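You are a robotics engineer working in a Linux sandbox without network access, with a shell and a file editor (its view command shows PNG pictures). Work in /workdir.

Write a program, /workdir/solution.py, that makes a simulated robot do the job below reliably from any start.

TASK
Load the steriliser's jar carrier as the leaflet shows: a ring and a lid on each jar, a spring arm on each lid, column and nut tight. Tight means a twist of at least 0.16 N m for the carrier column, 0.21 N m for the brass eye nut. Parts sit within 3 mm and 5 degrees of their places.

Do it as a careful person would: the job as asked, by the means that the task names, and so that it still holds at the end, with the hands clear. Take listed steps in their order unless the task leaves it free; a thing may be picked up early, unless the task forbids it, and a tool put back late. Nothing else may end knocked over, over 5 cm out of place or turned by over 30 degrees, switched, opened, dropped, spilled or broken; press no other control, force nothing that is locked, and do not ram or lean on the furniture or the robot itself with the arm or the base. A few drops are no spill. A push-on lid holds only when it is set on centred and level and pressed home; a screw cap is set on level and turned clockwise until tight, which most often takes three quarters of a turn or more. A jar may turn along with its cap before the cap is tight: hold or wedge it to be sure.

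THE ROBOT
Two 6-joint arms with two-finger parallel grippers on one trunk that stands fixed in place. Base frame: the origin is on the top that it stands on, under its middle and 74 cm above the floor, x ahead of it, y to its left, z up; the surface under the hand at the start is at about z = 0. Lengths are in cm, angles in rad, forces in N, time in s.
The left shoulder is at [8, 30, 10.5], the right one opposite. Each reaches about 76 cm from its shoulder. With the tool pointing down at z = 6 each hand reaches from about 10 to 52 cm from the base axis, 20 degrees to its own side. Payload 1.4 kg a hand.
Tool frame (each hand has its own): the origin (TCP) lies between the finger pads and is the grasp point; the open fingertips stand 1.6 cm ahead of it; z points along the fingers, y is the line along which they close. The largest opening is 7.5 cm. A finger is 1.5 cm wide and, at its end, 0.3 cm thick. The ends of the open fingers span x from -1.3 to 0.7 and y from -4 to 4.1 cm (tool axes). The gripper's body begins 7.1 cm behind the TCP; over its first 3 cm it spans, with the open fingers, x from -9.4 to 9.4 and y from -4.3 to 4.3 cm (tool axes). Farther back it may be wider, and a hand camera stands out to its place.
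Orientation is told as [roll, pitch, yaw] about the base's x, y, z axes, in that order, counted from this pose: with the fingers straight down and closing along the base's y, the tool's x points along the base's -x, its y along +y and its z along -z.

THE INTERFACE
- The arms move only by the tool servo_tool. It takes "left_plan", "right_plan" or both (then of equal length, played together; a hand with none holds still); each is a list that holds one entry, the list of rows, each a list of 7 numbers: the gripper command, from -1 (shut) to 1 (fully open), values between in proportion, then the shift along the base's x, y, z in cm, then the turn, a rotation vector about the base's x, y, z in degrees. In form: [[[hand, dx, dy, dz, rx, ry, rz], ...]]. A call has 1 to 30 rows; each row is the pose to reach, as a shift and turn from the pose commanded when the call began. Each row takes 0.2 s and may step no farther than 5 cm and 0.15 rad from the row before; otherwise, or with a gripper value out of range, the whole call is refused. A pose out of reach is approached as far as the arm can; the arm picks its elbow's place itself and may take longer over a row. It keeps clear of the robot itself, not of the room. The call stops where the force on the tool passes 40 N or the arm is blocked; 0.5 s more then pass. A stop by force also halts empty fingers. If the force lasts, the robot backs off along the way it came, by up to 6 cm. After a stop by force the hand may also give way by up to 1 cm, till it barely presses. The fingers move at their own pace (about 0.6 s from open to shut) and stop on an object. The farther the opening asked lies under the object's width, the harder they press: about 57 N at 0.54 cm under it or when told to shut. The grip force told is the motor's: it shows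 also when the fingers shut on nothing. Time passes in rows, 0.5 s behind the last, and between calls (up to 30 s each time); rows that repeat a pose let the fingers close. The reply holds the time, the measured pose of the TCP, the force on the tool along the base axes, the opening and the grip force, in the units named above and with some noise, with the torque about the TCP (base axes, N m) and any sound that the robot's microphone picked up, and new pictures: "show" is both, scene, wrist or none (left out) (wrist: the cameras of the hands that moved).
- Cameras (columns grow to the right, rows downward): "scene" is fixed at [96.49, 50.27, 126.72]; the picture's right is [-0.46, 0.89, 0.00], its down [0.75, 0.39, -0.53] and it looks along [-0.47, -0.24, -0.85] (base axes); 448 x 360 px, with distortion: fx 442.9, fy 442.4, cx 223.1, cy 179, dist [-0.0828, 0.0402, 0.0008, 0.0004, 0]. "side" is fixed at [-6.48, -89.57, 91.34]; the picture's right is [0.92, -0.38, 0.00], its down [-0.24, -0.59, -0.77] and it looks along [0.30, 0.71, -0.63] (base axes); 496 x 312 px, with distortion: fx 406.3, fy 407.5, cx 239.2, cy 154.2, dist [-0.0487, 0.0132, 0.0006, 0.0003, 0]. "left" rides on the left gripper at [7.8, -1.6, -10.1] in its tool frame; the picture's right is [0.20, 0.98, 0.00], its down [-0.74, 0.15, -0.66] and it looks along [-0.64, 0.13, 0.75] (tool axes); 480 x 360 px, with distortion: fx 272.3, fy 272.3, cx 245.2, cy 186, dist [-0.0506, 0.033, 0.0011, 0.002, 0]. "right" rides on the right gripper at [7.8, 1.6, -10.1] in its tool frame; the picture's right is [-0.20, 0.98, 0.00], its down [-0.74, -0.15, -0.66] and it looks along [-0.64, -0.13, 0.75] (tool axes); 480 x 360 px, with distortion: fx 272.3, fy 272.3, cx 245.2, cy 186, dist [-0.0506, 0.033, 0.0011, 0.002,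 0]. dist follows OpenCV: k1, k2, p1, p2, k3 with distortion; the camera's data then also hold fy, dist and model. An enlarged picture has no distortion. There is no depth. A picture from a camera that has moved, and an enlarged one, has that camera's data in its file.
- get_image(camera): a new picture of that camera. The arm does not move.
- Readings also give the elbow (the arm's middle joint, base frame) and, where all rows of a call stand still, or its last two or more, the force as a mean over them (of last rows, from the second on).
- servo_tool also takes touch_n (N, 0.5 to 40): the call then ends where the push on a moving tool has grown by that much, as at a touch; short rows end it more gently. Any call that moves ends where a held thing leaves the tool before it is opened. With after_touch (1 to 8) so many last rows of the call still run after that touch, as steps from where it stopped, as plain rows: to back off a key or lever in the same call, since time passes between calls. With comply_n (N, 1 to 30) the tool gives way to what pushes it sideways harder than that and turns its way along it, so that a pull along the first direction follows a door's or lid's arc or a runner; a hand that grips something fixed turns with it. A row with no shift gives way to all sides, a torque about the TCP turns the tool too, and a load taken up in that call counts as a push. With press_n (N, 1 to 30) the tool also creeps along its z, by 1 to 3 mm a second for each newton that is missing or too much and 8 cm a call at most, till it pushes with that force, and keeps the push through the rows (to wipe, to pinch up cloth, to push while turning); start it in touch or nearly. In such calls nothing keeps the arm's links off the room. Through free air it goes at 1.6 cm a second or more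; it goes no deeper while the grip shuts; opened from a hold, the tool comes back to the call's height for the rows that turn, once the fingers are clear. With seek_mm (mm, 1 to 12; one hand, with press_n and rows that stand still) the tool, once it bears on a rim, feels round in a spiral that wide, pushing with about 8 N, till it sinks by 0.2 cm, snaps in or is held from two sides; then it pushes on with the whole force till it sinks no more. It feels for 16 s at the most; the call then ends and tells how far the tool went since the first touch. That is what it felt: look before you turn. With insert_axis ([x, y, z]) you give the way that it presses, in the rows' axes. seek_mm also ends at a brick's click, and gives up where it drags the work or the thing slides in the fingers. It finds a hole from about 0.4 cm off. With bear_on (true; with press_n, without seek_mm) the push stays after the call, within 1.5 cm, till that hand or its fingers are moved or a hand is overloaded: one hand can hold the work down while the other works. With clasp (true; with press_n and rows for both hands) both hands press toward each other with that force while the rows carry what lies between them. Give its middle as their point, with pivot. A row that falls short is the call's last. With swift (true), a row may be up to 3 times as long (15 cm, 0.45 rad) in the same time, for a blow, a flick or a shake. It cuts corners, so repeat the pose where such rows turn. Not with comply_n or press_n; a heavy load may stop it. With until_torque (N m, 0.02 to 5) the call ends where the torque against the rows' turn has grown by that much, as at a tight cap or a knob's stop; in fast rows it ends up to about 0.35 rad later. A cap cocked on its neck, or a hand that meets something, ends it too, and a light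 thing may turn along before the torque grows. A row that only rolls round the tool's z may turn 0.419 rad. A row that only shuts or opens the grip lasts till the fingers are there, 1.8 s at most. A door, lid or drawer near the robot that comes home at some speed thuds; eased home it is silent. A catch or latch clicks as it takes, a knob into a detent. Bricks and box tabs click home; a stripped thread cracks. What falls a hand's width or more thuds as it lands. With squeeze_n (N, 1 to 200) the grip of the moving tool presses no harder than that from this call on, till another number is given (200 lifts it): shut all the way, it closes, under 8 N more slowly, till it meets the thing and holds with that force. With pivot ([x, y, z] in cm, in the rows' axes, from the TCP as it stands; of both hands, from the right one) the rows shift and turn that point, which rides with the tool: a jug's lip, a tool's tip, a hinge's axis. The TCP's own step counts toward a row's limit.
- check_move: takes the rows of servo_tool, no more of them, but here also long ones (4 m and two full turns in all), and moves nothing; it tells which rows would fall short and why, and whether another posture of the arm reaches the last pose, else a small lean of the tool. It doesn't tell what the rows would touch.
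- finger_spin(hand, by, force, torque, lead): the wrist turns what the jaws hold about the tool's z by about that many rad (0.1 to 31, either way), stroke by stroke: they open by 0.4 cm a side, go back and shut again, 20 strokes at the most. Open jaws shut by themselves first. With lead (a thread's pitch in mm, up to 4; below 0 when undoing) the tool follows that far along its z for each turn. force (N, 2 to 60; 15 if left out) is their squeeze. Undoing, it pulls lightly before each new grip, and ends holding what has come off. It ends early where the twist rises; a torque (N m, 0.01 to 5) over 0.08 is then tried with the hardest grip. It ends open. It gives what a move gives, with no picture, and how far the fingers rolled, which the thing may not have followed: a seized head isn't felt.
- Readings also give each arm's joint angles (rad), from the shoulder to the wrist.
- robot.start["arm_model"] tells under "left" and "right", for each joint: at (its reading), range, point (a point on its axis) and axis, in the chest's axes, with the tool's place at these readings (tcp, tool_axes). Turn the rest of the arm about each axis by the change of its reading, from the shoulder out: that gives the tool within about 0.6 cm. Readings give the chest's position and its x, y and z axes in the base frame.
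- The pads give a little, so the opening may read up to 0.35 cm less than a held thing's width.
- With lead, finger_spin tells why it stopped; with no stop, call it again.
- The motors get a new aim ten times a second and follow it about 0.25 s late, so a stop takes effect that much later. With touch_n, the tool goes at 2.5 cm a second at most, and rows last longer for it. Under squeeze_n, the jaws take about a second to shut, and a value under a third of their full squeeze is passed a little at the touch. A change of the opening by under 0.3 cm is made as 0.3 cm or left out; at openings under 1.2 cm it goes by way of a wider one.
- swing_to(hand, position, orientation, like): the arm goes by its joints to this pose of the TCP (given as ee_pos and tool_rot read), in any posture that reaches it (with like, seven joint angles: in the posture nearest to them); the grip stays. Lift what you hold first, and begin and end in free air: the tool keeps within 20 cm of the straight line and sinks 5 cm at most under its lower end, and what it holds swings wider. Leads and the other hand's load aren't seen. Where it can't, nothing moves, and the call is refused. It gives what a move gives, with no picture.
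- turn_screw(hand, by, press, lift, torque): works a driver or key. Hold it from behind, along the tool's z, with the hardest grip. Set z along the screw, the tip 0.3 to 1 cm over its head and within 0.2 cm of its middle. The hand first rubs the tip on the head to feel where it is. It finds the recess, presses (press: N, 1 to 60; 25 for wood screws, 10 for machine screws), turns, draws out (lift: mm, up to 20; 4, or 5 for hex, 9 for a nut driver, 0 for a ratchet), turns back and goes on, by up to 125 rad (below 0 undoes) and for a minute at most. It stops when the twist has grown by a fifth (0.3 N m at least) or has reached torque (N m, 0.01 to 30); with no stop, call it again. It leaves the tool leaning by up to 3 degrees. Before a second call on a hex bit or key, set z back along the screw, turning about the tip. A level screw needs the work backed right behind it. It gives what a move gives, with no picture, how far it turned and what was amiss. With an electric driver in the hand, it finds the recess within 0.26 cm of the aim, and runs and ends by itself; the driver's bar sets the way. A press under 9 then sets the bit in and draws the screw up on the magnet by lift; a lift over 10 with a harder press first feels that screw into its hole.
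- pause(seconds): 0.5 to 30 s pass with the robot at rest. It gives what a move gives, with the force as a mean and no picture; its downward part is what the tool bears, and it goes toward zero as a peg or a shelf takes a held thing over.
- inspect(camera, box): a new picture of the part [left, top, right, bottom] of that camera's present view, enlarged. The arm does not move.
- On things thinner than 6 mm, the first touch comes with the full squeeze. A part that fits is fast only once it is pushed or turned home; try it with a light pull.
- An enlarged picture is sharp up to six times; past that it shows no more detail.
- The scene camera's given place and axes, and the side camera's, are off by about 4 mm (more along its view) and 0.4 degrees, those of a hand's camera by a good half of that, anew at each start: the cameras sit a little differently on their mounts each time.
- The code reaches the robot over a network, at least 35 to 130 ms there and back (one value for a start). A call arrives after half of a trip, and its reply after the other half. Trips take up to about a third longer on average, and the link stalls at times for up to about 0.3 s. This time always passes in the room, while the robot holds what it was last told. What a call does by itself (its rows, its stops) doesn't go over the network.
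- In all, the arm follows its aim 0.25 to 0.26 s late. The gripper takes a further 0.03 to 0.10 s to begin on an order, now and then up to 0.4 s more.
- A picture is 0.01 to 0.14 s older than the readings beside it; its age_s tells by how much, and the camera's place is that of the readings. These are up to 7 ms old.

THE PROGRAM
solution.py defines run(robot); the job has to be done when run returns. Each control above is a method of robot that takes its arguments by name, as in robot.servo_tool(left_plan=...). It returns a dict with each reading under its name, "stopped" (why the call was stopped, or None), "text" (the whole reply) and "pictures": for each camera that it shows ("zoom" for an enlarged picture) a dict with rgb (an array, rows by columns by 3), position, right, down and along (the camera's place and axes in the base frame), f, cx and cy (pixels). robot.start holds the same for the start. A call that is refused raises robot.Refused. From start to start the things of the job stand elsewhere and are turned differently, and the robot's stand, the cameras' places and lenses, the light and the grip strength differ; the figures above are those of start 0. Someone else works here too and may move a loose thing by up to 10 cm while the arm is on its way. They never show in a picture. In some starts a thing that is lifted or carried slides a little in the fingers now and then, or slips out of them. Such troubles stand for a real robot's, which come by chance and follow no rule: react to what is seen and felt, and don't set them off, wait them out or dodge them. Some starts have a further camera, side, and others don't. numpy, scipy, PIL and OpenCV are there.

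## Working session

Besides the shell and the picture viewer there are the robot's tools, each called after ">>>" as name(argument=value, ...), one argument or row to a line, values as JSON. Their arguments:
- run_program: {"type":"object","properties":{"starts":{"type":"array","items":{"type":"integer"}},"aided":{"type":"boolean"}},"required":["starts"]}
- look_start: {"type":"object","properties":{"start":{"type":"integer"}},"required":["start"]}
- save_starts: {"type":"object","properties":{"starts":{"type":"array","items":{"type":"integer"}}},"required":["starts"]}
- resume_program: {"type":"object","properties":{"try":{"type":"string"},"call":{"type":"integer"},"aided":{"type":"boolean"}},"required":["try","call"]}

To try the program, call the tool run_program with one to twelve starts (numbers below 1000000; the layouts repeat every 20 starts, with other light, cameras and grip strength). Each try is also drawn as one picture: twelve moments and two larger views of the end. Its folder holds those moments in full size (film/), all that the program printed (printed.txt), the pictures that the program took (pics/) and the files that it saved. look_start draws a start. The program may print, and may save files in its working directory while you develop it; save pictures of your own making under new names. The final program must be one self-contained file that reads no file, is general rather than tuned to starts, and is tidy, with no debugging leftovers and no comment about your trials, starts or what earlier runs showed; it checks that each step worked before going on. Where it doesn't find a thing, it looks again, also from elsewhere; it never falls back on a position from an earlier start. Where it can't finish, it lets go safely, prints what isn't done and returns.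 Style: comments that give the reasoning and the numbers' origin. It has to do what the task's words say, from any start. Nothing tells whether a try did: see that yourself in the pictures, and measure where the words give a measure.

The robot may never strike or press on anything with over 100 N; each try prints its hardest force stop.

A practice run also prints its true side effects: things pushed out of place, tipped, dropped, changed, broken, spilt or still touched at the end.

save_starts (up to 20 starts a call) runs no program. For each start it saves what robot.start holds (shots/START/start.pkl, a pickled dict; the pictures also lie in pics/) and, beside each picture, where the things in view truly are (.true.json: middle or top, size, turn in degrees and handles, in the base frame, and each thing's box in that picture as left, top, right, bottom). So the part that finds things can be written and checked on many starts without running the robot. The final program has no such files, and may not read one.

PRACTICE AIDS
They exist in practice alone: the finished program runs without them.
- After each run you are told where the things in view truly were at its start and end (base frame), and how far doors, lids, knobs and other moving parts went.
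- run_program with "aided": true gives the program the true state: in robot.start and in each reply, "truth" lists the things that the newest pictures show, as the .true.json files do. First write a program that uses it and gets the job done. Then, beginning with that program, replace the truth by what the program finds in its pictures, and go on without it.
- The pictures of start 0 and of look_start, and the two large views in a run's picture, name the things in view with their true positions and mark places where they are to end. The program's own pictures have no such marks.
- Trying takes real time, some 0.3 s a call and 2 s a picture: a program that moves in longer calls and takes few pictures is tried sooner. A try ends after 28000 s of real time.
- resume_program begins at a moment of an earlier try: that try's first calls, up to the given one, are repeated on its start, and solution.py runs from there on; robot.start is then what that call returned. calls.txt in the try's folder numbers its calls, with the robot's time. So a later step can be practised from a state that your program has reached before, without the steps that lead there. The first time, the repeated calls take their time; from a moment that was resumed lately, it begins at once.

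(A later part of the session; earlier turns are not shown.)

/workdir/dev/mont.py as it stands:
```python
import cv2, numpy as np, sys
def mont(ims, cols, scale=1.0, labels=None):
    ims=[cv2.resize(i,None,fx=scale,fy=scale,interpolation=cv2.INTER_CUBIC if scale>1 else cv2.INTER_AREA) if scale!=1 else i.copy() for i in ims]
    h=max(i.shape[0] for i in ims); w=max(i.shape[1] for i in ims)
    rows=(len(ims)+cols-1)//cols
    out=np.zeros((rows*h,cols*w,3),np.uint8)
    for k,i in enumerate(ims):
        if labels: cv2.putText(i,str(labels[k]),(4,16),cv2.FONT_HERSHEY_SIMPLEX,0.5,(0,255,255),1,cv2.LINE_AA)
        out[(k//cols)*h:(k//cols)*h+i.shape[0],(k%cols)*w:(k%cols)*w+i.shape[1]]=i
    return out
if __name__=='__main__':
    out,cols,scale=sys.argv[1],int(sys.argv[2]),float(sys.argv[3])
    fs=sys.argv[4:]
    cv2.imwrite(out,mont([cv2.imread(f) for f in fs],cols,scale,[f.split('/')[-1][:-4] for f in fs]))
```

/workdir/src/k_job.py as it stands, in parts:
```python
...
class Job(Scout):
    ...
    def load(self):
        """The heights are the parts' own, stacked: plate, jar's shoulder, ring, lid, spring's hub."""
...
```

>>> run_program(
  starts=[200,201,202,203,204,205,206,207,208,209,210,211],
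)

```text
start 200: the program ran to its end; ended at 2111 s after 1087 calls; force stops 0; side effects: none; picture: runs/062_start200/film.png
truly, at the start (base frame, cm): round carrier base middle [27.9, 13.1, 1.0], turned 77.0 degrees; small cherry jar middle [20.1, 56.4, 3.9], turned -41.0 degrees; rubber jar ring middle [26.7, -6.1, 1.8], turned -90.0 degrees; glass jar lid middle [35.7, -15.6, 1.5], turned -90.0 degrees; small cherry jar middle [17.1, 42.7, 3.5], turned 117.0 degrees; rubber jar ring middle [26.7, -15.6, 1.8], turned -90.0 degrees; glass jar lid middle [50.5, -25.0, 1.2], turned -89.0 degrees; small cherry jar middle [35.8, 55.5, 4.3], turned -90.0 degrees; rubber jar ring middle [26.6, -25.1, 1.8], turned -90.0 degrees; glass jar lid middle [46.4, -1.7, 1.5], turned 88.0 degrees; small cherry jar middle [48.8, 56.9, 4.3], turned -153.0 degrees; rubber jar ring middle [35.7, -6.1, 1.8], turned -90.0 degrees; glass jar lid middle [49.6, -11.2, 1.4], turned -107.0 degrees; four-armed lid spring middle [40.3, 40.0, 2.5], turned -45.0 degrees; carrier column middle [17.7, 32.4, 1.4], turned 100.0 degrees; brass eye nut middle [36.6, -21.4, 2.2], turned 161.0 degrees
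truly, at the end (base frame, cm): round carrier base middle [27.8, 13.3, 1.0], turned 77.0 degrees; small cherry jar middle [33.2, 16.6, 4.3], turned -102.0 degrees; rubber jar ring middle [31.2, 7.7, 6.9], turned 104.0 degrees; glass jar lid middle [33.1, 16.7, 7.7], turned -166.0 degrees; small cherry jar middle [31.2, 7.8, 4.3], turned -2.0 degrees; rubber jar ring middle [22.4, 9.8, 6.9], turned 30.0 degrees; glass jar lid middle [24.2, 18.7, 7.7], turned -7.0 degrees; small cherry jar middle [22.3, 9.8, 4.3], turned 172.0 degrees; rubber jar ring middle [24.2, 18.6, 6.9], turned -30.0 degrees; glass jar lid middle [31.1, 7.8, 7.7], turned 164.0 degrees; small cherry jar middle [24.3, 18.6, 4.3], turned 100.0 degrees; rubber jar ring middle [33.2, 16.7, 6.9], turned 46.0 degrees; glass jar lid middle [22.2, 9.9, 7.7], turned -32.0 degrees; four-armed lid spring middle [27.8, 13.3, 9.1], turned -148.0 degrees; carrier column middle [27.8, 13.3, 6.1], turned -87.0 degrees; brass eye nut middle [27.8, 13.3, 12.0], turned -154.0 degrees
the ring is not where it was
the lid is not where it was
the lid is not where it was
the lid is not where it was
The carrier is loaded.

start 201: the program ran to its end; ended at 1809 s after 944 calls; force stops 0; side effects: none; picture: runs/062_start201/film.png
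truly, at the start (base frame, cm): round carrier base middle [31.7, 24.0, 1.0], turned -72.0 degrees; small cherry jar middle [26.8, 65.5, 4.3], turned -90.0 degrees; rubber jar ring middle [27.1, 4.6, 1.8], turned -90.0 degrees; glass jar lid middle [36.0, -5.0, 1.5], turned -90.0 degrees; small cherry jar middle [18.3, 51.8, 3.5], turned -35.0 degrees; rubber jar ring middle [27.0, -4.9, 1.8], turned -90.0 degrees; glass jar lid middle [37.4, -16.6, 1.5], turned 30.0 degrees; small cherry jar middle [34.2, 57.1, 4.3], turned -74.0 degrees; rubber jar ring middle [27.0, -14.4, 1.8], turned -90.0 degrees; glass jar lid middle [46.4, 3.6, 1.5], turned -71.0 degrees; small cherry jar middle [51.2, 53.1, 3.9], turned 109.0 degrees; rubber jar ring middle [36.1, 4.5, 1.8], turned -90.0 degrees; glass jar lid middle [45.0, -5.0, 1.5], turned -90.0 degrees; four-armed lid spring middle [40.4, 40.0, 1.4], turned -93.0 degrees; carrier column middle [19.7, 41.8, 1.4], turned 169.0 degrees; brass eye nut middle [45.0, -18.6, 2.2], turned 40.0 degrees
truly, at the end (base frame, cm): round carrier base middle [31.7, 24.1, 1.0], turned -73.0 degrees; small cherry jar middle [28.7, 18.5, 4.3], turned -115.0 degrees; rubber jar ring middle [37.4, 21.2, 6.9], turned 60.0 degrees; glass jar lid middle [37.2, 21.2, 7.7], turned -73.0 degrees; small cherry jar middle [37.3, 21.2, 4.3], turned 180.0 degrees; rubber jar ring middle [28.8, 18.4, 6.9], turned 106.0 degrees; glass jar lid middle [28.7, 18.4, 7.7], turned -29.0 degrees; small cherry jar middle [34.7, 29.7, 4.3], turned -118.0 degrees; rubber jar ring middle [26.0, 26.9, 6.9], turned -61.0 degrees; glass jar lid middle [26.0, 26.9, 7.7], turned -84.0 degrees; small cherry jar middle [26.0, 27.0, 4.3], turned 20.0 degrees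; rubber jar ring middle [34.6, 29.7, 6.9], turned 162.0 degrees; glass jar lid middle [34.6, 29.7, 7.7], turned -12.0 degrees; four-armed lid spring middle [31.7, 24.0, 9.1], turned -27.0 degrees; carrier column middle [31.7, 24.1, 6.1], turned -45.0 degrees; brass eye nut middle [31.7, 24.1, 12.0], turned -102.0 degrees
The carrier is loaded.

start 202: the program ran to its end; ended at 2480 s after 1366 calls; force stops 0; side effects: none; picture: runs/062_start202/film.png
truly, at the start (base frame, cm): round carrier base middle [36.0, 18.6, 1.0], turned -170.0 degrees; small cherry jar middle [27.8, 58.0, 4.3], turned -85.0 degrees; rubber jar ring middle [26.8, -1.0, 1.8], turned -90.0 degrees; glass jar lid middle [35.8, -10.5, 1.5], turned -90.0 degrees; small cherry jar middle [25.9, 42.5, 4.3], turned 98.0 degrees; rubber jar ring middle [26.8, -10.5, 1.8], turned -90.0 degrees; glass jar lid middle [36.8, -26.3, 1.2], turned 70.0 degrees; small cherry jar middle [34.9, 59.7, 4.3], turned -85.0 degrees; rubber jar ring middle [26.8, -20.0, 1.8], turned -90.0 degrees; glass jar lid middle [44.8, -1.0, 1.5], turned -90.0 degrees; small cherry jar middle [50.0, 62.5, 4.0], turned 126.0 degrees; rubber jar ring middle [35.8, -1.0, 1.8], turned -90.0 degrees; glass jar lid middle [44.8, -10.5, 1.5], turned -90.0 degrees; four-armed lid spring middle [42.5, 40.3, 1.5], turned 88.0 degrees; carrier column middle [24.4, 38.0, 2.3], turned 86.0 degrees; brass eye nut middle [61.3, -7.9, 1.4], turned -106.0 degrees
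truly, at the end (base frame, cm): round carrier base middle [36.2, 18.5, 1.0], turned -170.0 degrees; small cherry jar middle [39.9, 23.8, 4.3], turned -155.0 degrees; rubber jar ring middle [41.5, 14.7, 6.9], turned -60.0 degrees; glass jar lid middle [39.8, 23.8, 7.7], turned -8.0 degrees; small cherry jar middle [41.4, 14.8, 4.3], turned 49.0 degrees; rubber jar ring middle [32.6, 13.2, 6.9], turned 92.0 degrees; glass jar lid middle [30.9, 22.1, 7.7], turned 15.0 degrees; small cherry jar middle [32.6, 13.3, 4.3], turned 173.0 degrees; rubber jar ring middle [31.1, 22.1, 6.9], turned -14.0 degrees; glass jar lid middle [41.3, 14.8, 7.7], turned -141.0 degrees; small cherry jar middle [31.0, 22.1, 4.3], turned 15.0 degrees; rubber jar ring middle [39.9, 23.7, 6.9], turned 167.0 degrees; glass jar lid middle [32.6, 13.3, 7.7], turned -173.0 degrees; four-armed lid spring middle [36.2, 18.5, 9.1], turned -125.0 degrees; carrier column middle [36.2, 18.5, 6.1], turned 127.0 degrees; brass eye nut middle [36.3, 18.5, 12.0], turned -103.0 degrees
the lid is not where it was
the lid did not go down into its place
the lid is not where it was
the lid did not go down into its place
The carrier is loaded.

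start 203: the program ran to its end; ended at 1986 s after 998 calls; force stops 0; side effects: none; picture: runs/062_start203/film.png
truly, at the start (base frame, cm): round carrier base middle [27.8, 20.0, 1.0], turned -90.0 degrees; small cherry jar middle [3.2, 52.7, 3.5], turned -161.0 degrees; rubber jar ring middle [21.6, -1.5, 1.8], turned -92.0 degrees; glass jar lid middle [34.1, -9.8, 1.5], turned 112.0 degrees; small cherry jar middle [13.7, 52.4, 3.5], turned -3.0 degrees; rubber jar ring middle [21.3, -11.0, 1.8], turned -92.0 degrees; glass jar lid middle [34.3, -23.4, 1.5], turned 46.0 degrees; small cherry jar middle [30.8, 60.5, 4.3], turned -90.0 degrees; rubber jar ring middle [21.1, -20.5, 1.8], turned -92.0 degrees; glass jar lid middle [41.3, 3.4, 1.3], turned 79.0 degrees; small cherry jar middle [42.0, 60.9, 4.3], turned -76.0 degrees; rubber jar ring middle [30.6, -1.7, 1.8], turned -92.0 degrees; glass jar lid middle [42.6, -12.1, 1.5], turned 23.0 degrees; four-armed lid spring middle [35.3, 34.6, 1.5], turned 159.0 degrees; carrier column middle [14.0, 41.3, 1.4], turned 154.0 degrees; brass eye nut middle [27.4, -7.5, 2.2], turned -172.0 degrees
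truly, at the end (base frame, cm): round carrier base middle [27.9, 20.0, 1.0], turned -91.0 degrees; small cherry jar middle [32.5, 15.4, 4.3], turned 138.0 degrees; rubber jar ring middle [32.5, 15.5, 6.9], turned -34.0 degrees; glass jar lid middle [32.3, 24.4, 7.7], turned 112.0 degrees; small cherry jar middle [32.4, 24.4, 4.3], turned 42.0 degrees; rubber jar ring middle [23.4, 15.6, 6.9], turned 167.0 degrees; glass jar lid middle [23.4, 24.6, 7.7], turned 108.0 degrees; small cherry jar middle [23.3, 15.6, 4.3], turned 134.0 degrees; rubber jar ring middle [23.5, 24.6, 6.9], turned -71.0 degrees; glass jar lid middle [32.5, 15.5, 7.7], turned -179.0 degrees; small cherry jar middle [23.5, 24.5, 4.3], turned 72.0 degrees; rubber jar ring middle [32.4, 24.4, 6.9], turned 90.0 degrees; glass jar lid middle [23.2, 15.6, 7.7], turned 67.0 degrees; four-armed lid spring middle [28.0, 19.9, 9.1], turned 45.0 degrees; carrier column middle [27.9, 20.0, 6.1], turned -115.0 degrees; brass eye nut middle [27.9, 20.0, 12.0], turned 87.0 degrees
the jar is not where it was
The carrier is loaded.

start 204: the program ran to its end; ended at 1935 s after 1029 calls; force stops 0; side effects: none; picture: runs/062_start204/film.png
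truly, at the start (base frame, cm): round carrier base middle [30.9, 32.6, 1.0], turned -7.0 degrees; small cherry jar middle [9.9, 64.4, 3.5], turned -107.0 degrees; rubber jar ring middle [20.9, 8.9, 1.8], turned -85.0 degrees; glass jar lid middle [30.8, -1.4, 1.5], turned 27.0 degrees; small cherry jar middle [22.6, 60.8, 4.3], turned 77.0 degrees; rubber jar ring middle [21.8, -0.6, 1.8], turned -85.0 degrees; glass jar lid middle [31.1, -11.2, 1.5], turned -112.0 degrees; small cherry jar middle [32.7, 68.3, 4.3], turned 5.0 degrees; rubber jar ring middle [22.6, -10.0, 1.8], turned -85.0 degrees; glass jar lid middle [40.4, 12.6, 1.5], turned 81.0 degrees; small cherry jar middle [44.1, 70.5, 4.3], turned 18.0 degrees; rubber jar ring middle [29.9, 9.7, 1.8], turned -85.0 degrees; glass jar lid middle [44.0, 0.5, 1.5], turned 29.0 degrees; four-armed lid spring middle [36.7, 51.1, 1.5], turned -16.0 degrees; carrier column middle [14.6, 56.9, 1.5], turned -139.0 degrees; brass eye nut middle [40.6, -13.0, 2.2], turned 52.0 degrees
truly, at the end (base frame, cm): round carrier base middle [31.1, 32.6, 1.0], turned -7.0 degrees; small cherry jar middle [36.1, 36.4, 4.3], turned 170.0 degrees; rubber jar ring middle [36.1, 36.4, 6.9], turned 79.0 degrees; glass jar lid middle [35.0, 27.5, 7.7], turned -9.0 degrees; small cherry jar middle [35.0, 27.6, 4.3], turned 176.0 degrees; rubber jar ring middle [27.3, 37.7, 6.9], turned 3.0 degrees; glass jar lid middle [27.2, 37.7, 7.7], turned -123.0 degrees; small cherry jar middle [27.2, 37.7, 4.3], turned -94.0 degrees; rubber jar ring middle [26.1, 28.6, 6.9], turned 37.0 degrees; glass jar lid middle [36.0, 36.4, 7.7], turned -78.0 degrees; small cherry jar middle [26.0, 28.6, 4.3], turned 0.0 degrees; rubber jar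 ring middle [35.1, 27.6, 6.9], turned -75.0 degrees; glass jar lid middle [26.0, 28.6, 7.7], turned 66.0 degrees; four-armed lid spring middle [31.0, 32.6, 9.1], turned -52.0 degrees; carrier column middle [31.1, 32.6, 6.1], turned -160.0 degrees; brass eye nut middle [31.1, 32.6, 12.0], turned -41.0 degrees
The carrier is loaded.

start 205: the program ran to its end; ended at 2010 s after 1059 calls; force stops 0; side effects: none; picture: runs/062_start205/film.png
truly, at the start (base frame, cm): round carrier base middle [27.5, 29.6, 1.0], turned -89.0 degrees; small cherry jar middle [1.1, 64.2, 3.5], turned -106.0 degrees; rubber jar ring middle [21.7, 12.7, 1.8], turned -91.0 degrees; glass jar lid middle [28.7, 1.3, 1.5], turned -180.0 degrees; small cherry jar middle [12.6, 62.6, 3.5], turned 12.0 degrees; rubber jar ring middle [21.5, 3.2, 1.8], turned -91.0 degrees; glass jar lid middle [34.2, -10.4, 1.5], turned 144.0 degrees; small cherry jar middle [30.8, 70.5, 4.3], turned -90.0 degrees; rubber jar ring middle [21.4, -6.3, 1.8], turned -91.0 degrees; glass jar lid middle [39.7, 12.4, 1.5], turned -91.0 degrees; small cherry jar middle [39.8, 70.5, 4.3], turned -90.0 degrees; rubber jar ring middle [30.7, 12.5, 1.8], turned -91.0 degrees; glass jar lid middle [45.3, -3.9, 1.2], turned 73.0 degrees; four-armed lid spring middle [33.6, 46.5, 1.5], turned 75.0 degrees; carrier column middle [12.8, 49.5, 1.4], turned 91.0 degrees; brass eye nut middle [38.2, -3.6, 2.2], turned 24.0 degrees
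truly, at the end (base frame, cm): round carrier base middle [27.5, 29.6, 1.0], turned -90.0 degrees; small cherry jar middle [32.1, 34.1, 4.3], turned -110.0 degrees; rubber jar ring middle [32.1, 25.2, 6.9], turned -154.0 degrees; glass jar lid middle [32.1, 34.1, 7.7], turned -134.0 degrees; small cherry jar middle [32.0, 25.2, 4.3], turned -157.0 degrees; rubber jar ring middle [23.1, 25.1, 6.9], turned 16.0 degrees; glass jar lid middle [23.0, 25.1, 7.7], turned -171.0 degrees; small cherry jar middle [23.1, 25.1, 4.3], turned -163.0 degrees; rubber jar ring middle [23.2, 34.1, 6.9], turned 16.0 degrees; glass jar lid middle [32.0, 25.2, 7.7], turned -108.0 degrees; small cherry jar middle [23.1, 34.1, 4.3], turned -134.0 degrees; rubber jar ring middle [32.2, 34.2, 6.9], turned -106.0 degrees; glass jar lid middle [23.0, 34.1, 7.7], turned 66.0 degrees; four-armed lid spring middle [27.6, 29.6, 9.1], turned 46.0 degrees; carrier column middle [27.5, 29.6, 6.1], turned -104.0 degrees; brass eye nut middle [27.5, 29.6, 12.0], turned -135.0 degrees
the lid is not where it was
the lid is not where it was
The carrier is loaded.

start 206: the program ran to its end; ended at 1891 s after 970 calls; force stops 0; side effects: none; picture: runs/062_start206/film.png
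truly, at the start (base frame, cm): round carrier base middle [32.6, 12.2, 1.0], turned -92.0 degrees; small cherry jar middle [28.4, 53.8, 4.3], turned -169.0 degrees; rubber jar ring middle [27.4, -7.2, 1.8], turned -89.0 degrees; glass jar lid middle [35.9, -15.2, 1.5], turned -127.0 degrees; small cherry jar middle [21.3, 44.9, 3.9], turned 3.0 degrees; rubber jar ring middle [27.5, -16.7, 1.8], turned -89.0 degrees; glass jar lid middle [36.5, -30.2, 1.5], turned -85.0 degrees; small cherry jar middle [39.7, 48.8, 4.3], turned 14.0 degrees; rubber jar ring middle [27.7, -26.2, 1.8], turned -89.0 degrees; glass jar lid middle [47.5, -9.7, 1.5], turned -92.0 degrees; small cherry jar middle [47.8, 54.5, 4.3], turned -176.0 degrees; rubber jar ring middle [36.4, -7.1, 1.8], turned -89.0 degrees; glass jar lid middle [45.5, -16.4, 1.5], turned -89.0 degrees; four-armed lid spring middle [37.4, 29.3, 1.4], turned 104.0 degrees; carrier column middle [21.2, 31.8, 1.4], turned 126.0 degrees; brass eye nut middle [45.2, -33.2, 1.4], turned -99.0 degrees
truly, at the end (base frame, cm): round carrier base middle [32.7, 12.3, 1.0], turned -92.0 degrees; small cherry jar middle [37.4, 16.5, 4.3], turned -52.0 degrees; rubber jar ring middle [37.1, 7.6, 6.9], turned 94.0 degrees; glass jar lid middle [37.0, 7.7, 7.7], turned -177.0 degrees; small cherry jar middle [37.1, 7.6, 4.3], turned -91.0 degrees; rubber jar ring middle [28.0, 7.9, 6.9], turned 33.0 degrees; glass jar lid middle [28.3, 17.0, 7.7], turned 76.0 degrees; small cherry jar middle [28.0, 7.9, 4.3], turned -65.0 degrees; rubber jar ring middle [28.4, 16.9, 6.9], turned -64.0 degrees; glass jar lid middle [37.5, 16.5, 7.7], turned -132.0 degrees; small cherry jar middle [28.3, 17.0, 4.3], turned 63.0 degrees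; rubber jar ring middle [37.5, 16.5, 6.9], turned -34.0 degrees; glass jar lid middle [27.9, 7.9, 7.7], turned -63.0 degrees; four-armed lid spring middle [32.7, 12.3, 9.1], turned 133.0 degrees; carrier column middle [32.7, 12.3, 6.1], turned -50.0 degrees; brass eye nut middle [32.7, 12.2, 12.0], turned -15.0 degrees
The carrier is loaded.

start 207: the program ran to its end; ended at 2011 s after 1045 calls; force stops 0; side effects: none; picture: runs/062_start207/film.png
truly, at the start (base frame, cm): round carrier base middle [25.5, 21.5, 1.0], turned 179.0 degrees; small cherry jar middle [10.1, 67.3, 3.5], turned 81.0 degrees; rubber jar ring middle [26.8, 4.0, 1.8], turned -90.0 degrees; glass jar lid middle [36.8, -3.8, 1.5], turned 79.0 degrees; small cherry jar middle [25.4, 55.9, 4.3], turned 118.0 degrees; rubber jar ring middle [26.8, -5.5, 1.8], turned -90.0 degrees; glass jar lid middle [35.8, -15.0, 1.5], turned -90.0 degrees; small cherry jar middle [36.5, 64.8, 4.3], turned -90.0 degrees; rubber jar ring middle [26.8, -15.0, 1.8], turned -90.0 degrees; glass jar lid middle [44.8, 4.0, 1.5], turned -90.0 degrees; small cherry jar middle [47.4, 57.1, 4.3], turned -162.0 degrees; rubber jar ring middle [35.8, 4.0, 1.8], turned -90.0 degrees; glass jar lid middle [49.8, -8.0, 1.3], turned -55.0 degrees; four-armed lid spring middle [39.2, 42.8, 1.8], turned -3.0 degrees; carrier column middle [21.6, 43.9, 1.9], turned 120.0 degrees; brass eye nut middle [45.6, -20.8, 1.4], turned -150.0 degrees
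truly, at the end (base frame, cm): round carrier base middle [25.4, 21.6, 1.0], turned 179.0 degrees; small cherry jar middle [30.0, 26.1, 4.3], turned 157.0 degrees; rubber jar ring middle [30.0, 17.0, 6.9], turned -59.0 degrees; glass jar lid middle [29.8, 17.0, 7.7], turned 107.0 degrees; small cherry jar middle [29.9, 17.0, 4.3], turned 162.0 degrees; rubber jar ring middle [20.9, 17.0, 6.9], turned 88.0 degrees; glass jar lid middle [20.8, 17.2, 7.7], turned -80.0 degrees; small cherry jar middle [20.9, 17.1, 4.3], turned 130.0 degrees; rubber jar ring middle [21.0, 26.0, 6.9], turned 15.0 degrees; glass jar lid middle [30.0, 26.1, 7.7], turned -64.0 degrees; small cherry jar middle [21.0, 26.1, 4.3], turned 120.0 degrees; rubber jar ring middle [30.1, 26.1, 6.9], turned 132.0 degrees; glass jar lid middle [21.1, 26.1, 7.7], turned 49.0 degrees; four-armed lid spring middle [25.5, 21.6, 9.1], turned 44.0 degrees; carrier column middle [25.4, 21.6, 6.1], turned -147.0 degrees; brass eye nut middle [25.4, 21.6, 12.0], turned -122.0 degrees
the column is not where it was
The carrier is loaded.

start 208: the program ran to its end; ended at 2007 s after 1008 calls; force stops 0; side effects: none; picture: runs/062_start208/film.png
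truly, at the start (base frame, cm): round carrier base middle [29.8, 23.0, 1.0], turned 8.0 degrees; small cherry jar middle [14.9, 69.0, 3.5], turned 68.0 degrees; rubber jar ring middle [26.8, 4.0, 1.8], turned -90.0 degrees; glass jar lid middle [35.3, -3.5, 1.5], turned 11.0 degrees; small cherry jar middle [23.8, 42.3, 4.3], turned -116.0 degrees; rubber jar ring middle [26.8, -5.5, 1.8], turned -90.0 degrees; glass jar lid middle [40.8, -18.7, 1.5], turned -172.0 degrees; small cherry jar middle [35.8, 65.5, 4.3], turned -90.0 degrees; rubber jar ring middle [26.8, -15.0, 1.8], turned -90.0 degrees; glass jar lid middle [47.4, 6.3, 1.5], turned -2.0 degrees; small cherry jar middle [47.3, 67.9, 4.3], turned 167.0 degrees; rubber jar ring middle [35.8, 4.0, 1.8], turned -90.0 degrees; glass jar lid middle [44.8, -5.5, 1.5], turned -90.0 degrees; four-armed lid spring middle [40.8, 46.1, 1.5], turned 70.0 degrees; carrier column middle [18.5, 53.8, 1.4], turned -135.0 degrees; brass eye nut middle [42.6, -11.9, 2.2], turned 155.0 degrees
truly, at the end (base frame, cm): round carrier base middle [29.9, 23.1, 1.0], turned 7.0 degrees; small cherry jar middle [33.8, 28.2, 4.3], turned -107.0 degrees; rubber jar ring middle [34.9, 19.1, 6.9], turned 0.0 degrees; glass jar lid middle [34.7, 19.2, 7.7], turned 44.0 degrees; small cherry jar middle [34.8, 19.1, 4.3], turned -64.0 degrees; rubber jar ring middle [25.9, 17.9, 6.9], turned -145.0 degrees; glass jar lid middle [24.8, 27.1, 7.7], turned -137.0 degrees; small cherry jar middle [25.9, 18.0, 4.3], turned 156.0 degrees; rubber jar ring middle [24.9, 27.0, 6.9], turned 118.0 degrees; glass jar lid middle [33.7, 28.1, 7.7], turned 20.0 degrees; small cherry jar middle [24.8, 27.0, 4.3], turned 49.0 degrees; rubber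 jar ring middle [33.8, 28.2, 6.9], turned -14.0 degrees; glass jar lid middle [25.9, 18.0, 7.7], turned -99.0 degrees; four-armed lid spring middle [29.8, 23.0, 9.1], turned 142.0 degrees; carrier column middle [29.9, 23.1, 6.1], turned -67.0 degrees; brass eye nut middle [29.9, 23.0, 12.0], turned 83.0 degrees
the ring is not where it was
the eye nut is not where it was
The carrier is loaded.

start 209: the program ran to its end; ended at 2057 s after 1077 calls; force stops 0; side effects: none; picture: runs/062_start209/film.png
truly, at the start (base frame, cm): round carrier base middle [28.1, 14.2, 1.0], turned 167.0 degrees; small cherry jar middle [24.9, 55.8, 4.3], turned 4.0 degrees; rubber jar ring middle [27.9, -6.0, 1.8], turned -91.0 degrees; glass jar lid middle [36.6, -15.7, 1.5], turned -91.0 degrees; small cherry jar middle [17.3, 33.1, 3.5], turned 140.0 degrees; rubber jar ring middle [27.6, -15.5, 1.8], turned -91.0 degrees; glass jar lid middle [38.9, -23.6, 1.5], turned 13.0 degrees; small cherry jar middle [35.8, 55.5, 4.3], turned -90.0 degrees; rubber jar ring middle [27.4, -25.0, 1.8], turned -91.0 degrees; glass jar lid middle [45.9, -6.4, 1.5], turned -91.0 degrees; small cherry jar middle [44.8, 55.5, 4.3], turned -90.0 degrees; rubber jar ring middle [36.9, -6.2, 1.8], turned -91.0 degrees; glass jar lid middle [44.2, -15.4, 1.5], turned 99.0 degrees; four-armed lid spring middle [40.3, 40.0, 2.5], turned -45.0 degrees; carrier column middle [25.2, 40.7, 2.0], turned 109.0 degrees; brass eye nut middle [45.3, -33.6, 1.4], turned 98.0 degrees
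truly, at the end (base frame, cm): round carrier base middle [28.2, 14.2, 1.0], turned 167.0 degrees; small cherry jar middle [33.5, 17.6, 4.3], turned 136.0 degrees; rubber jar ring middle [31.5, 8.8, 6.9], turned 16.0 degrees; glass jar lid middle [33.4, 17.6, 7.7], turned 4.0 degrees; small cherry jar middle [31.5, 8.8, 4.3], turned 55.0 degrees; rubber jar ring middle [22.8, 11.0, 6.9], turned 17.0 degrees; glass jar lid middle [24.7, 19.5, 7.7], turned 92.0 degrees; small cherry jar middle [22.8, 10.9, 4.3], turned 123.0 degrees; rubber jar ring middle [24.7, 19.6, 6.9], turned -46.0 degrees; glass jar lid middle [31.4, 8.9, 7.7], turned -42.0 degrees; small cherry jar middle [24.7, 19.5, 4.3], turned 168.0 degrees; rubber jar ring middle [33.5, 17.7, 6.9], turned -104.0 degrees; glass jar lid middle [22.7, 11.0, 7.7], turned 145.0 degrees; four-armed lid spring middle [28.1, 14.2, 9.1], turned -148.0 degrees; carrier column middle [28.2, 14.2, 6.1], turned -148.0 degrees; brass eye nut middle [28.2, 14.2, 12.0], turned -75.0 degrees
the ring is not where it was
the lid is not where it was
The carrier is loaded.

start 210: the program ran to its end; ended at 1922 s after 1019 calls; force stops 0; side effects: none; picture: runs/062_start210/film.png
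truly, at the start (base frame, cm): round carrier base middle [25.8, 24.6, 1.0], turned -95.0 degrees; small cherry jar middle [19.2, 65.9, 4.3], turned 12.0 degrees; rubber jar ring middle [21.7, 3.8, 1.8], turned -94.0 degrees; glass jar lid middle [30.0, -6.3, 1.5], turned -94.0 degrees; small cherry jar middle [21.8, 56.5, 4.3], turned -90.0 degrees; rubber jar ring middle [21.0, -5.7, 1.8], turned -94.0 degrees; glass jar lid middle [29.0, -19.2, 1.5], turned 147.0 degrees; small cherry jar middle [27.5, 64.6, 4.3], turned 130.0 degrees; rubber jar ring middle [20.4, -15.2, 1.8], turned -94.0 degrees; glass jar lid middle [39.6, 2.5, 1.5], turned -94.0 degrees; small cherry jar middle [39.8, 65.5, 4.3], turned -90.0 degrees; rubber jar ring middle [30.7, 3.1, 1.8], turned -94.0 degrees; glass jar lid middle [40.8, -10.6, 1.5], turned 0.0 degrees; four-armed lid spring middle [35.3, 40.6, 1.5], turned 52.0 degrees; carrier column middle [8.2, 47.5, 1.4], turned 177.0 degrees; brass eye nut middle [41.8, -18.0, 2.2], turned 99.0 degrees
truly, at the end (base frame, cm): round carrier base middle [25.9, 24.6, 1.0], turned -95.0 degrees; small cherry jar middle [30.9, 28.6, 4.3], turned -70.0 degrees; rubber jar ring middle [30.2, 19.7, 6.9], turned 26.0 degrees; glass jar lid middle [30.0, 19.7, 7.7], turned -42.0 degrees; small cherry jar middle [30.1, 19.7, 4.3], turned -50.0 degrees; rubber jar ring middle [21.4, 16.9, 4.9], turned 120.0 degrees; glass jar lid middle [21.8, 29.4, 7.7], turned -173.0 degrees; small cherry jar middle [21.1, 19.5, 4.2], turned 21.0 degrees; rubber jar ring middle [21.9, 29.4, 6.9], turned -4.0 degrees; glass jar lid middle [30.8, 28.5, 7.7], turned -69.0 degrees; small cherry jar middle [21.8, 29.4, 4.3], turned 173.0 degrees; rubber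 jar ring middle [30.9, 28.6, 6.9], turned 176.0 degrees; glass jar lid middle [21.4, 16.1, 5.1], turned 36.0 degrees; four-armed lid spring middle [26.0, 24.5, 9.1], turned 43.0 degrees; carrier column middle [25.9, 24.6, 6.1], turned -14.0 degrees; brass eye nut middle [25.9, 24.6, 11.9], turned 33.0 degrees
The carrier is loaded.

start 211: the program ran to its end; ended at 2206 s after 1148 calls; force stops 0; side effects: none; picture: runs/062_start211/film.png
truly, at the start (base frame, cm): round carrier base middle [27.2, 13.9, 1.0], turned -177.0 degrees; small cherry jar middle [23.8, 48.8, 4.3], turned -122.0 degrees; rubber jar ring middle [26.8, -6.0, 1.8], turned -90.0 degrees; glass jar lid middle [35.8, -15.5, 1.5], turned -90.0 degrees; small cherry jar middle [17.6, 32.1, 3.5], turned -98.0 degrees; rubber jar ring middle [26.8, -15.5, 1.8], turned -90.0 degrees; glass jar lid middle [41.6, -26.1, 1.5], turned -137.0 degrees; small cherry jar middle [39.4, 56.3, 4.3], turned 159.0 degrees; rubber jar ring middle [26.8, -25.0, 1.8], turned -90.0 degrees; glass jar lid middle [44.8, -6.0, 1.5], turned -90.0 degrees; small cherry jar middle [48.3, 56.3, 4.3], turned 46.0 degrees; rubber jar ring middle [35.8, -6.0, 1.8], turned -90.0 degrees; glass jar lid middle [47.3, -14.2, 1.5], turned 28.0 degrees; four-armed lid spring middle [41.0, 35.5, 2.1], turned -96.0 degrees; carrier column middle [26.5, 32.2, 2.2], turned 110.0 degrees; brass eye nut middle [50.5, -27.9, 1.4], turned -4.0 degrees
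truly, at the end (base frame, cm): round carrier base middle [27.3, 13.8, 1.0], turned -178.0 degrees; small cherry jar middle [31.7, 18.5, 4.3], turned 179.0 degrees; rubber jar ring middle [32.1, 9.5, 6.9], turned 105.0 degrees; glass jar lid middle [31.6, 18.4, 7.7], turned -61.0 degrees; small cherry jar middle [32.0, 9.5, 4.3], turned -43.0 degrees; rubber jar ring middle [23.0, 9.2, 6.9], turned -36.0 degrees; glass jar lid middle [22.5, 18.1, 7.7], turned -26.0 degrees; small cherry jar middle [23.0, 9.1, 4.3], turned 26.0 degrees; rubber jar ring middle [22.6, 18.0, 6.9], turned -85.0 degrees; glass jar lid middle [32.0, 9.5, 7.7], turned -145.0 degrees; small cherry jar middle [22.6, 18.1, 4.3], turned -44.0 degrees; rubber jar ring middle [31.8, 18.4, 6.9], turned 76.0 degrees; glass jar lid middle [23.0, 9.2, 7.7], turned 66.0 degrees; four-armed lid spring middle [27.3, 13.8, 9.1], turned -42.0 degrees; carrier column middle [27.3, 13.9, 6.1], turned -163.0 degrees; brass eye nut middle [27.3, 13.9, 12.0], turned 45.0 degrees
the column is not where it was
the ring is not where it was
the ring is not where it was
The carrier is loaded.
```

View /workdir/runs/062_start210/film.png

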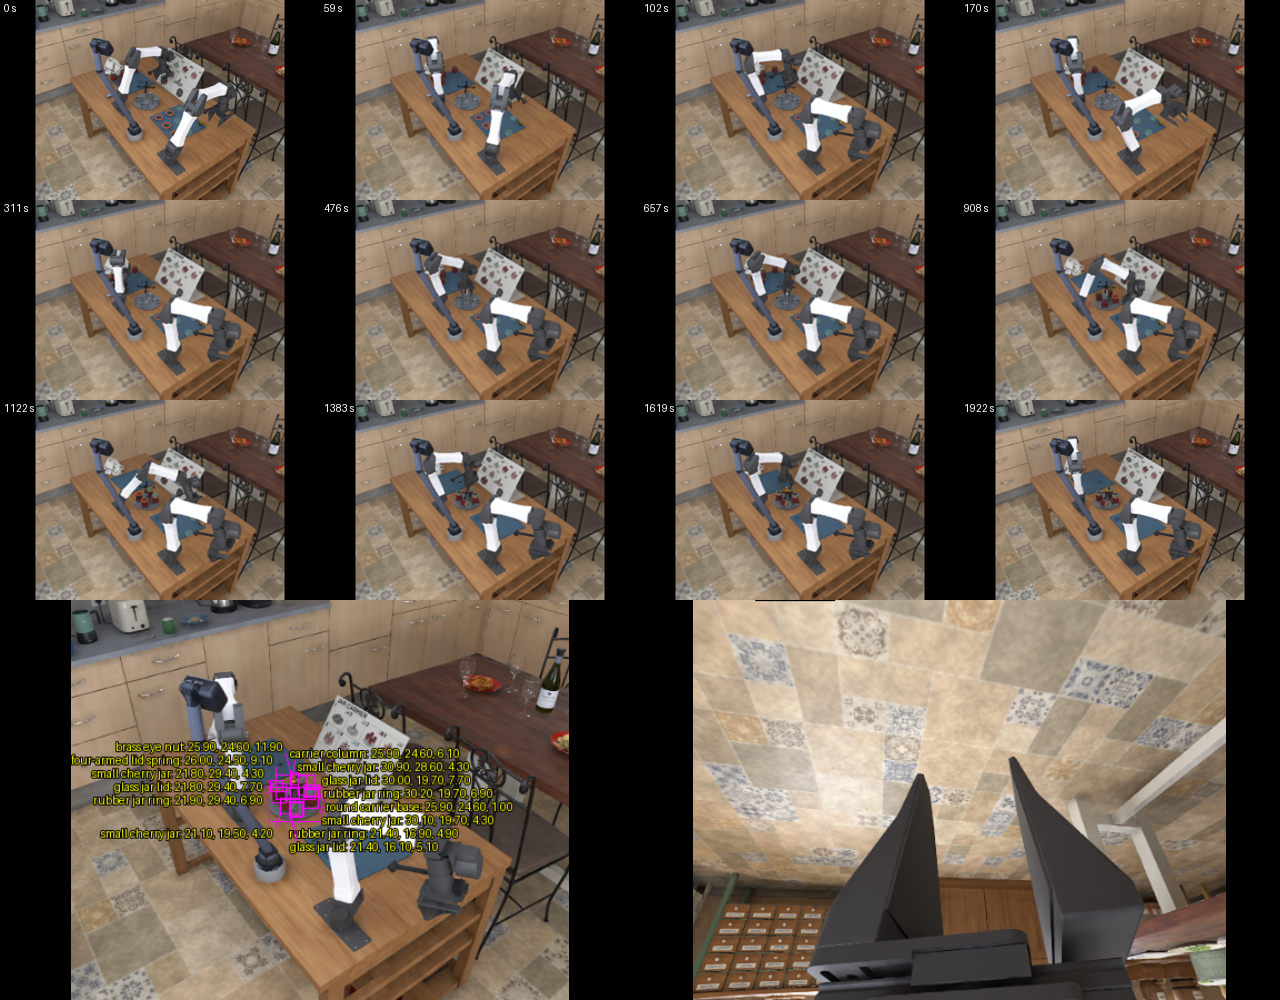

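```bash
cd /workdir; ls runs/062_start210 runs/062_start210/film; ls runs/062_start210/pics | wc -l; ls runs/062_start210/pics | tail -100 | grep png | tr '\n' ' '; tail -5 runs/062_start210/calls.txt | cut -c1-200
```

```text
runs/062_start210:
calls.txt
film
film.png
pics
printed.txt
solution.py

runs/062_start210/film:
00_0s.png
01_59s.png
02_102s.png
03_170s.png
04_311s.png
05_476s.png
06_657s.png
07_908s.png
08_1122s.png
09_1383s.png
10_1619s.png
11_1922s.png
506
706_zoom.png 707_zoom.png 708_zoom.png 718_zoom.png 719_zoom.png 722_zoom.png 724_zoom.png 730_zoom.png 733_zoom.png 734_zoom.png 735_zoom.png 747_zoom.png 748_zoom.png 752_zoom.png 754_zoom.png 759_zoom.png 761_zoom.png 768_zoom.png 775_zoom.png 779_zoom.png 784_zoom.png 787_zoom.png 794_zoom.png 797_zoom.png 799_zoom.png 804_zoom.png 808_zoom.png 809_zoom.png 810_zoom.png 822_zoom.png 823_zoom.png 828_zoom.png 846_zoom.png 865_zoom.png 882_zoom.png 899_zoom.png 916_zoom.png 935_zoom.png 951_zoom.png 962_zoom.png 968_zoom.png 971_zoom.png 974_zoom.png 977_zoom.png 981_zoom.png 984_zoom.png 987_zoom.png 990_zoom.png 994_zoom.png 999_zoom.png 1015 1912.6 s servo_tool
1016 1915.8 s servo_tool
1017 1915.9 s inspect
1018 1916.0 s inspect
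1019 1921.6 s servo_tool
```

```bash
cd /workdir; cat > dev/pv.py <<'E'
import sys,glob,cv2,os
sys.path.insert(0,'/workdir/dev')
from mont import mont
run=sorted(glob.glob('/workdir/runs/%s*'%sys.argv[1]))[-1]; a,b,step=map(int,sys.argv[2:5]); cols=int(sys.argv[5]) if len(sys.argv)>5 else 6
fs=sorted((int(os.path.basename(f).split('_')[0]),f) for f in glob.glob(run+'/pics/*.png'))
fs=[f for f in fs if a<=f[0]<=b][::step]
w=1500//cols
cv2.imwrite('/workdir/v/a.png',mont([cv2.resize(cv2.imread(f),(w,w*3//4),interpolation=cv2.INTER_AREA) for _,f in fs],cols,1.0,[str(n) for n,_ in fs]))
E
python3 dev/pv.py 062_start210 700 1020 2 6
```

```text
(no output)
```

View /workdir/v/a.png

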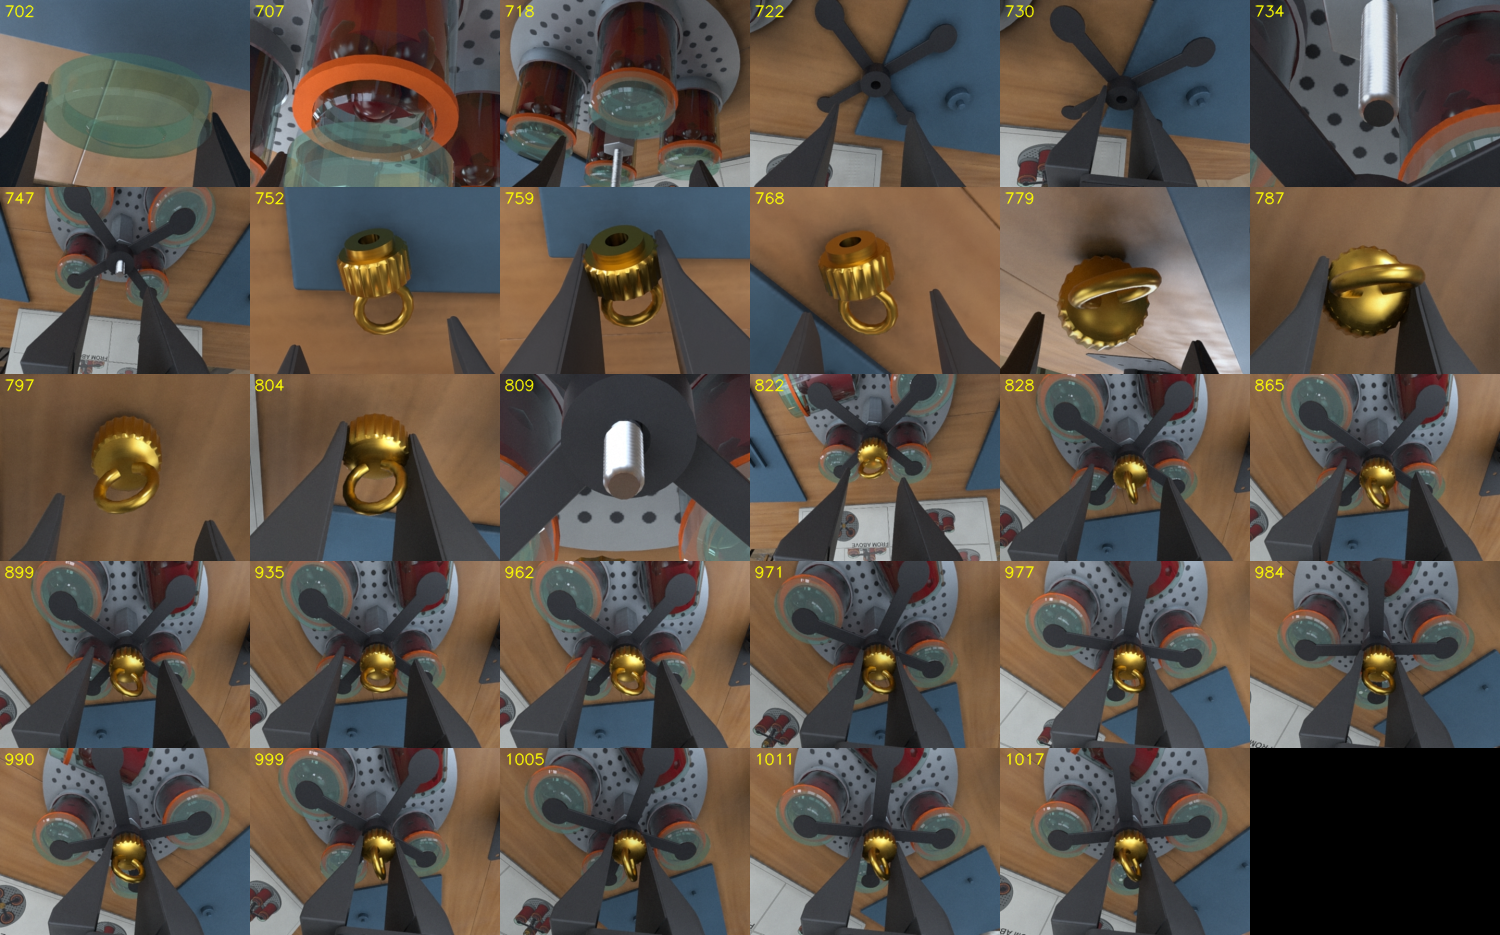

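```bash
cd /workdir; sed -n 745,812p runs/062_start210/calls.txt | tr '\n' ';' | sed 's/servo_tool/S/g'; echo; python3 - <<'E'
import json,glob,os,numpy as np
np.set_printoptions(precision=2,suppress=True)
for n in (747,748,752,754,759,761,768,775,779,784,787,794,797,799,804,808,809,810,822):
    d=json.load(open(glob.glob('/workdir/runs/062_start210/pics/%d_*.json'%n)[0]))
    print(n,np.array(d['position']),np.array(d['along']),[k for k in d if k not in ('position','along','right','down','f','cx','cy')] if n==747 else '')
E
python3 dev/pv.py 062_start210 745 823 1 5
```

```text
745 1364.5 s S;746 1366.5 s S;747 1366.6 s inspect;748 1370.8 s S;749 1374.4 s S;750 1376.2 s S;751 1376.2 s inspect;752 1376.3 s inspect;753 1376.4 s inspect;754 1378.5 s S;755 1380.1 s S;756 1381.5 s S;757 1383.1 s S;758 1384.5 s S;759 1386.1 s S;760 1387.9 s S;761 1389.2 s S;762 1390.6 s S;763 1393.2 s S;764 1393.3 s inspect;765 1393.4 s inspect;766 1394.5 s S;767 1399.8 s S;768 1401.6 s S;769 1403.1 s S;770 1403.2 s inspect;771 1405.3 s S;772 1406.9 s S;773 1408.3 s S;774 1411.7 s S;775 1413.7 s S;776 1415.7 s S;777 1417.6 s S;778 1419.6 s S;779 1421.6 s S;780 1423.6 s S;781 1425.5 s S;782 1427.5 s S;783 1429.2 s S;784 1430.6 s S;785 1431.8 s S;786 1436.2 s S;787 1440.6 s S;788 1440.7 s inspect;789 1442.1 s S;790 1443.7 s S;791 1445.1 s S;792 1448.2 s S;793 1450.2 s S;794 1452.2 s S;795 1454.2 s S;796 1456.2 s S;797 1458.2 s S;798 1460.2 s S;799 1462.2 s S;800 1464.1 s S;801 1465.7 s S;802 1467.1 s S;803 1468.3 s S;804 1472.7 s S;805 1477.1 s S;806 1477.1 s inspect;807 1478.6 s S;808 1480.2 s S;809 1483.5 s S;810 1485.5 s S;811 1487.5 s S;812 1489.5 s S;
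747 [16.3  24.   24.15] [ 0.74  0.07 -0.67] ['age_s']
748 [16.3  24.   24.15] [ 0.74  0.07 -0.67] 
752 [ 32.09 -17.77  19.27] [ 0.69  0.01 -0.72] 
754 [ 32.52 -17.86  14.77] [ 0.68 -0.   -0.73] 
759 [ 32.72 -17.66  14.38] [ 0.66 -0.01 -0.75] 
761 [ 6.86 -5.04 14.51] [ 0.39  0.52 -0.76] 
768 [ 8.05 -5.31 16.54] [ 0.38  0.53 -0.76] 
775 [22.19 16.49  8.83] [-0.42 -0.9  -0.11] 
779 [20.49 13.19  5.08] [-0.4  -0.91 -0.07] 
784 [20.79 11.99  5.99] [-0.49 -0.87 -0.09] 
787 [43.44 29.42 17.17] [-0.16  0.16 -0.97] 
794 [43.1  30.83 18.76] [-0.17  0.2  -0.97] 
797 [43.83 20.74 15.88] [-0.16  0.77 -0.61] 
799 [43.9  21.49 12.11] [-0.16  0.78 -0.61] 
804 [44.14 21.73 12.2 ] [-0.19  0.77 -0.6 ] 
808 [18.16 25.22 23.83] [ 0.75 -0.07 -0.66] 
809 [18.16 25.22 23.83] [ 0.75 -0.07 -0.66] 
810 [18.16 25.22 23.83] [ 0.75 -0.07 -0.66] 
822 [16.13 26.32 25.79] [ 0.74 -0.09 -0.67] 
```

View /workdir/v/a.png

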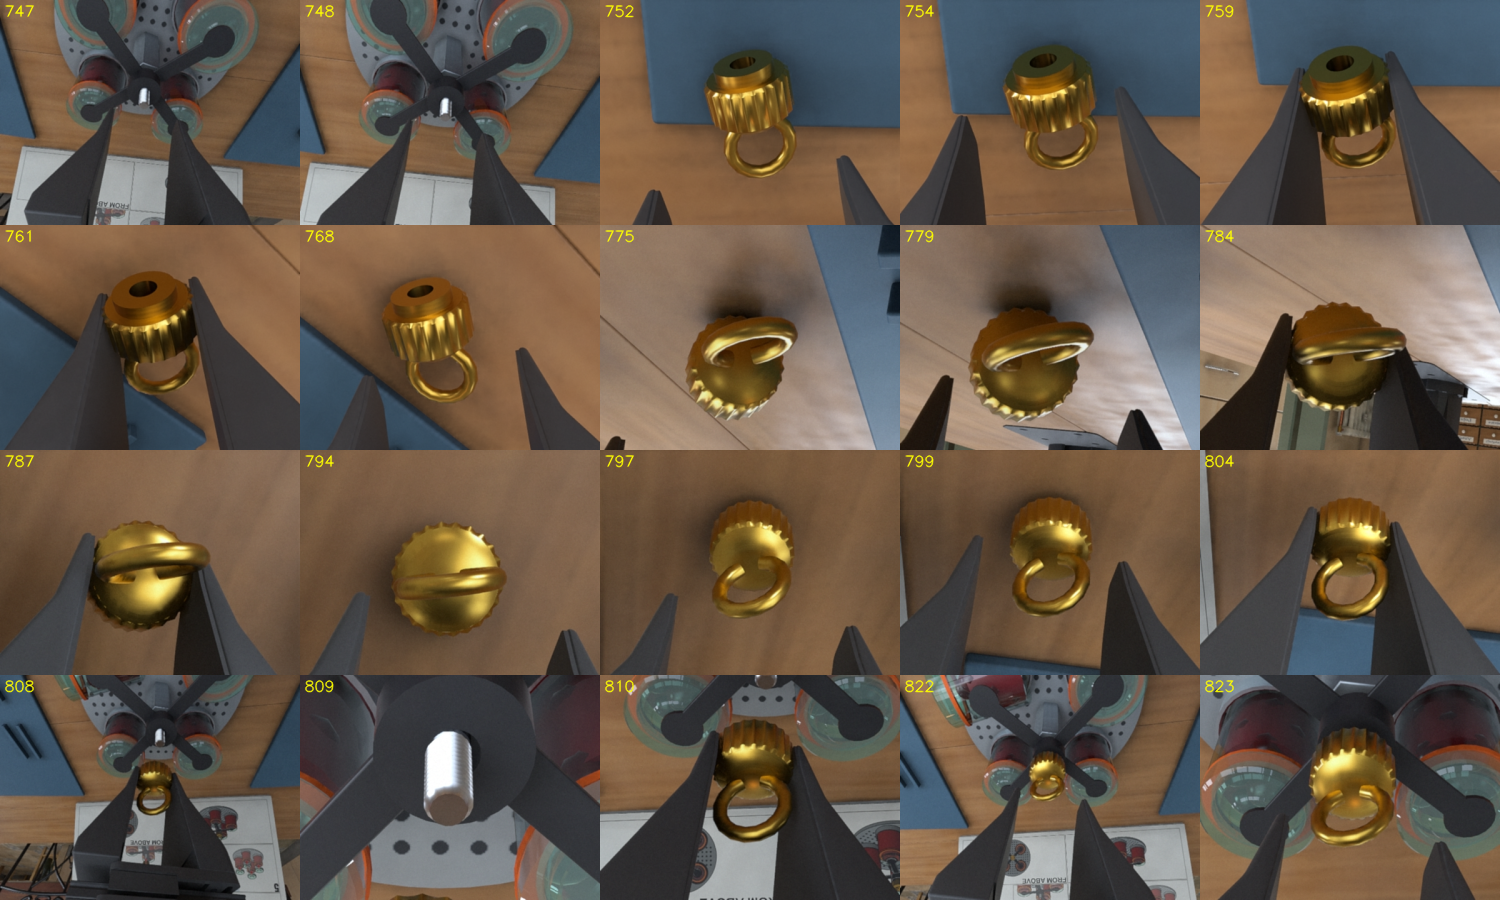

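```bash
cd /workdir; cat > solution.py <<'E'
def run(robot):
    print(robot.start['clock'], robot.start['left_ee_pos'], robot.start['left_tool_rot'], robot.start['right_ee_pos'])
E
sed -n 768,800p runs/062_start210/calls.txt | head -3; head -3 runs/062_start210/calls.txt; ls runs/062_start210/pics | head -4; python3 - <<'E'
import re
L=[l.split() for l in open('/workdir/runs/062_start210/calls.txt') if l[0].isdigit()]
print([ (l[0],l[1]) for l in L if l[3]!='servo_tool' and 690<int(l[0])<830])
E
```

```text
768 1401.6 s servo_tool
769 1403.1 s servo_tool
770 1403.2 s inspect
1 3.4 s servo_tool
2 3.5 s get_image
3 10.3 s servo_tool
000_left.json
000_left.png
000_right.json
000_right.png
[('691', '1249.8'), ('692', '1250.0'), ('696', '1265.5'), ('698', '1267.9'), ('703', '1275.4'), ('705', '1280.6'), ('712', '1291.7'), ('718', '1312.7'), ('722', '1318.9'), ('727', '1326.8'), ('730', '1341.7'), ('737', '1352.4'), ('740', '1356.6'), ('742', '1358.8'), ('747', '1366.6'), ('751', '1376.2'), ('752', '1376.3'), ('753', '1376.4'), ('764', '1393.3'), ('765', '1393.4'), ('770', '1403.2'), ('788', '1440.7'), ('806', '1477.1'), ('823', '1512.9')]
```

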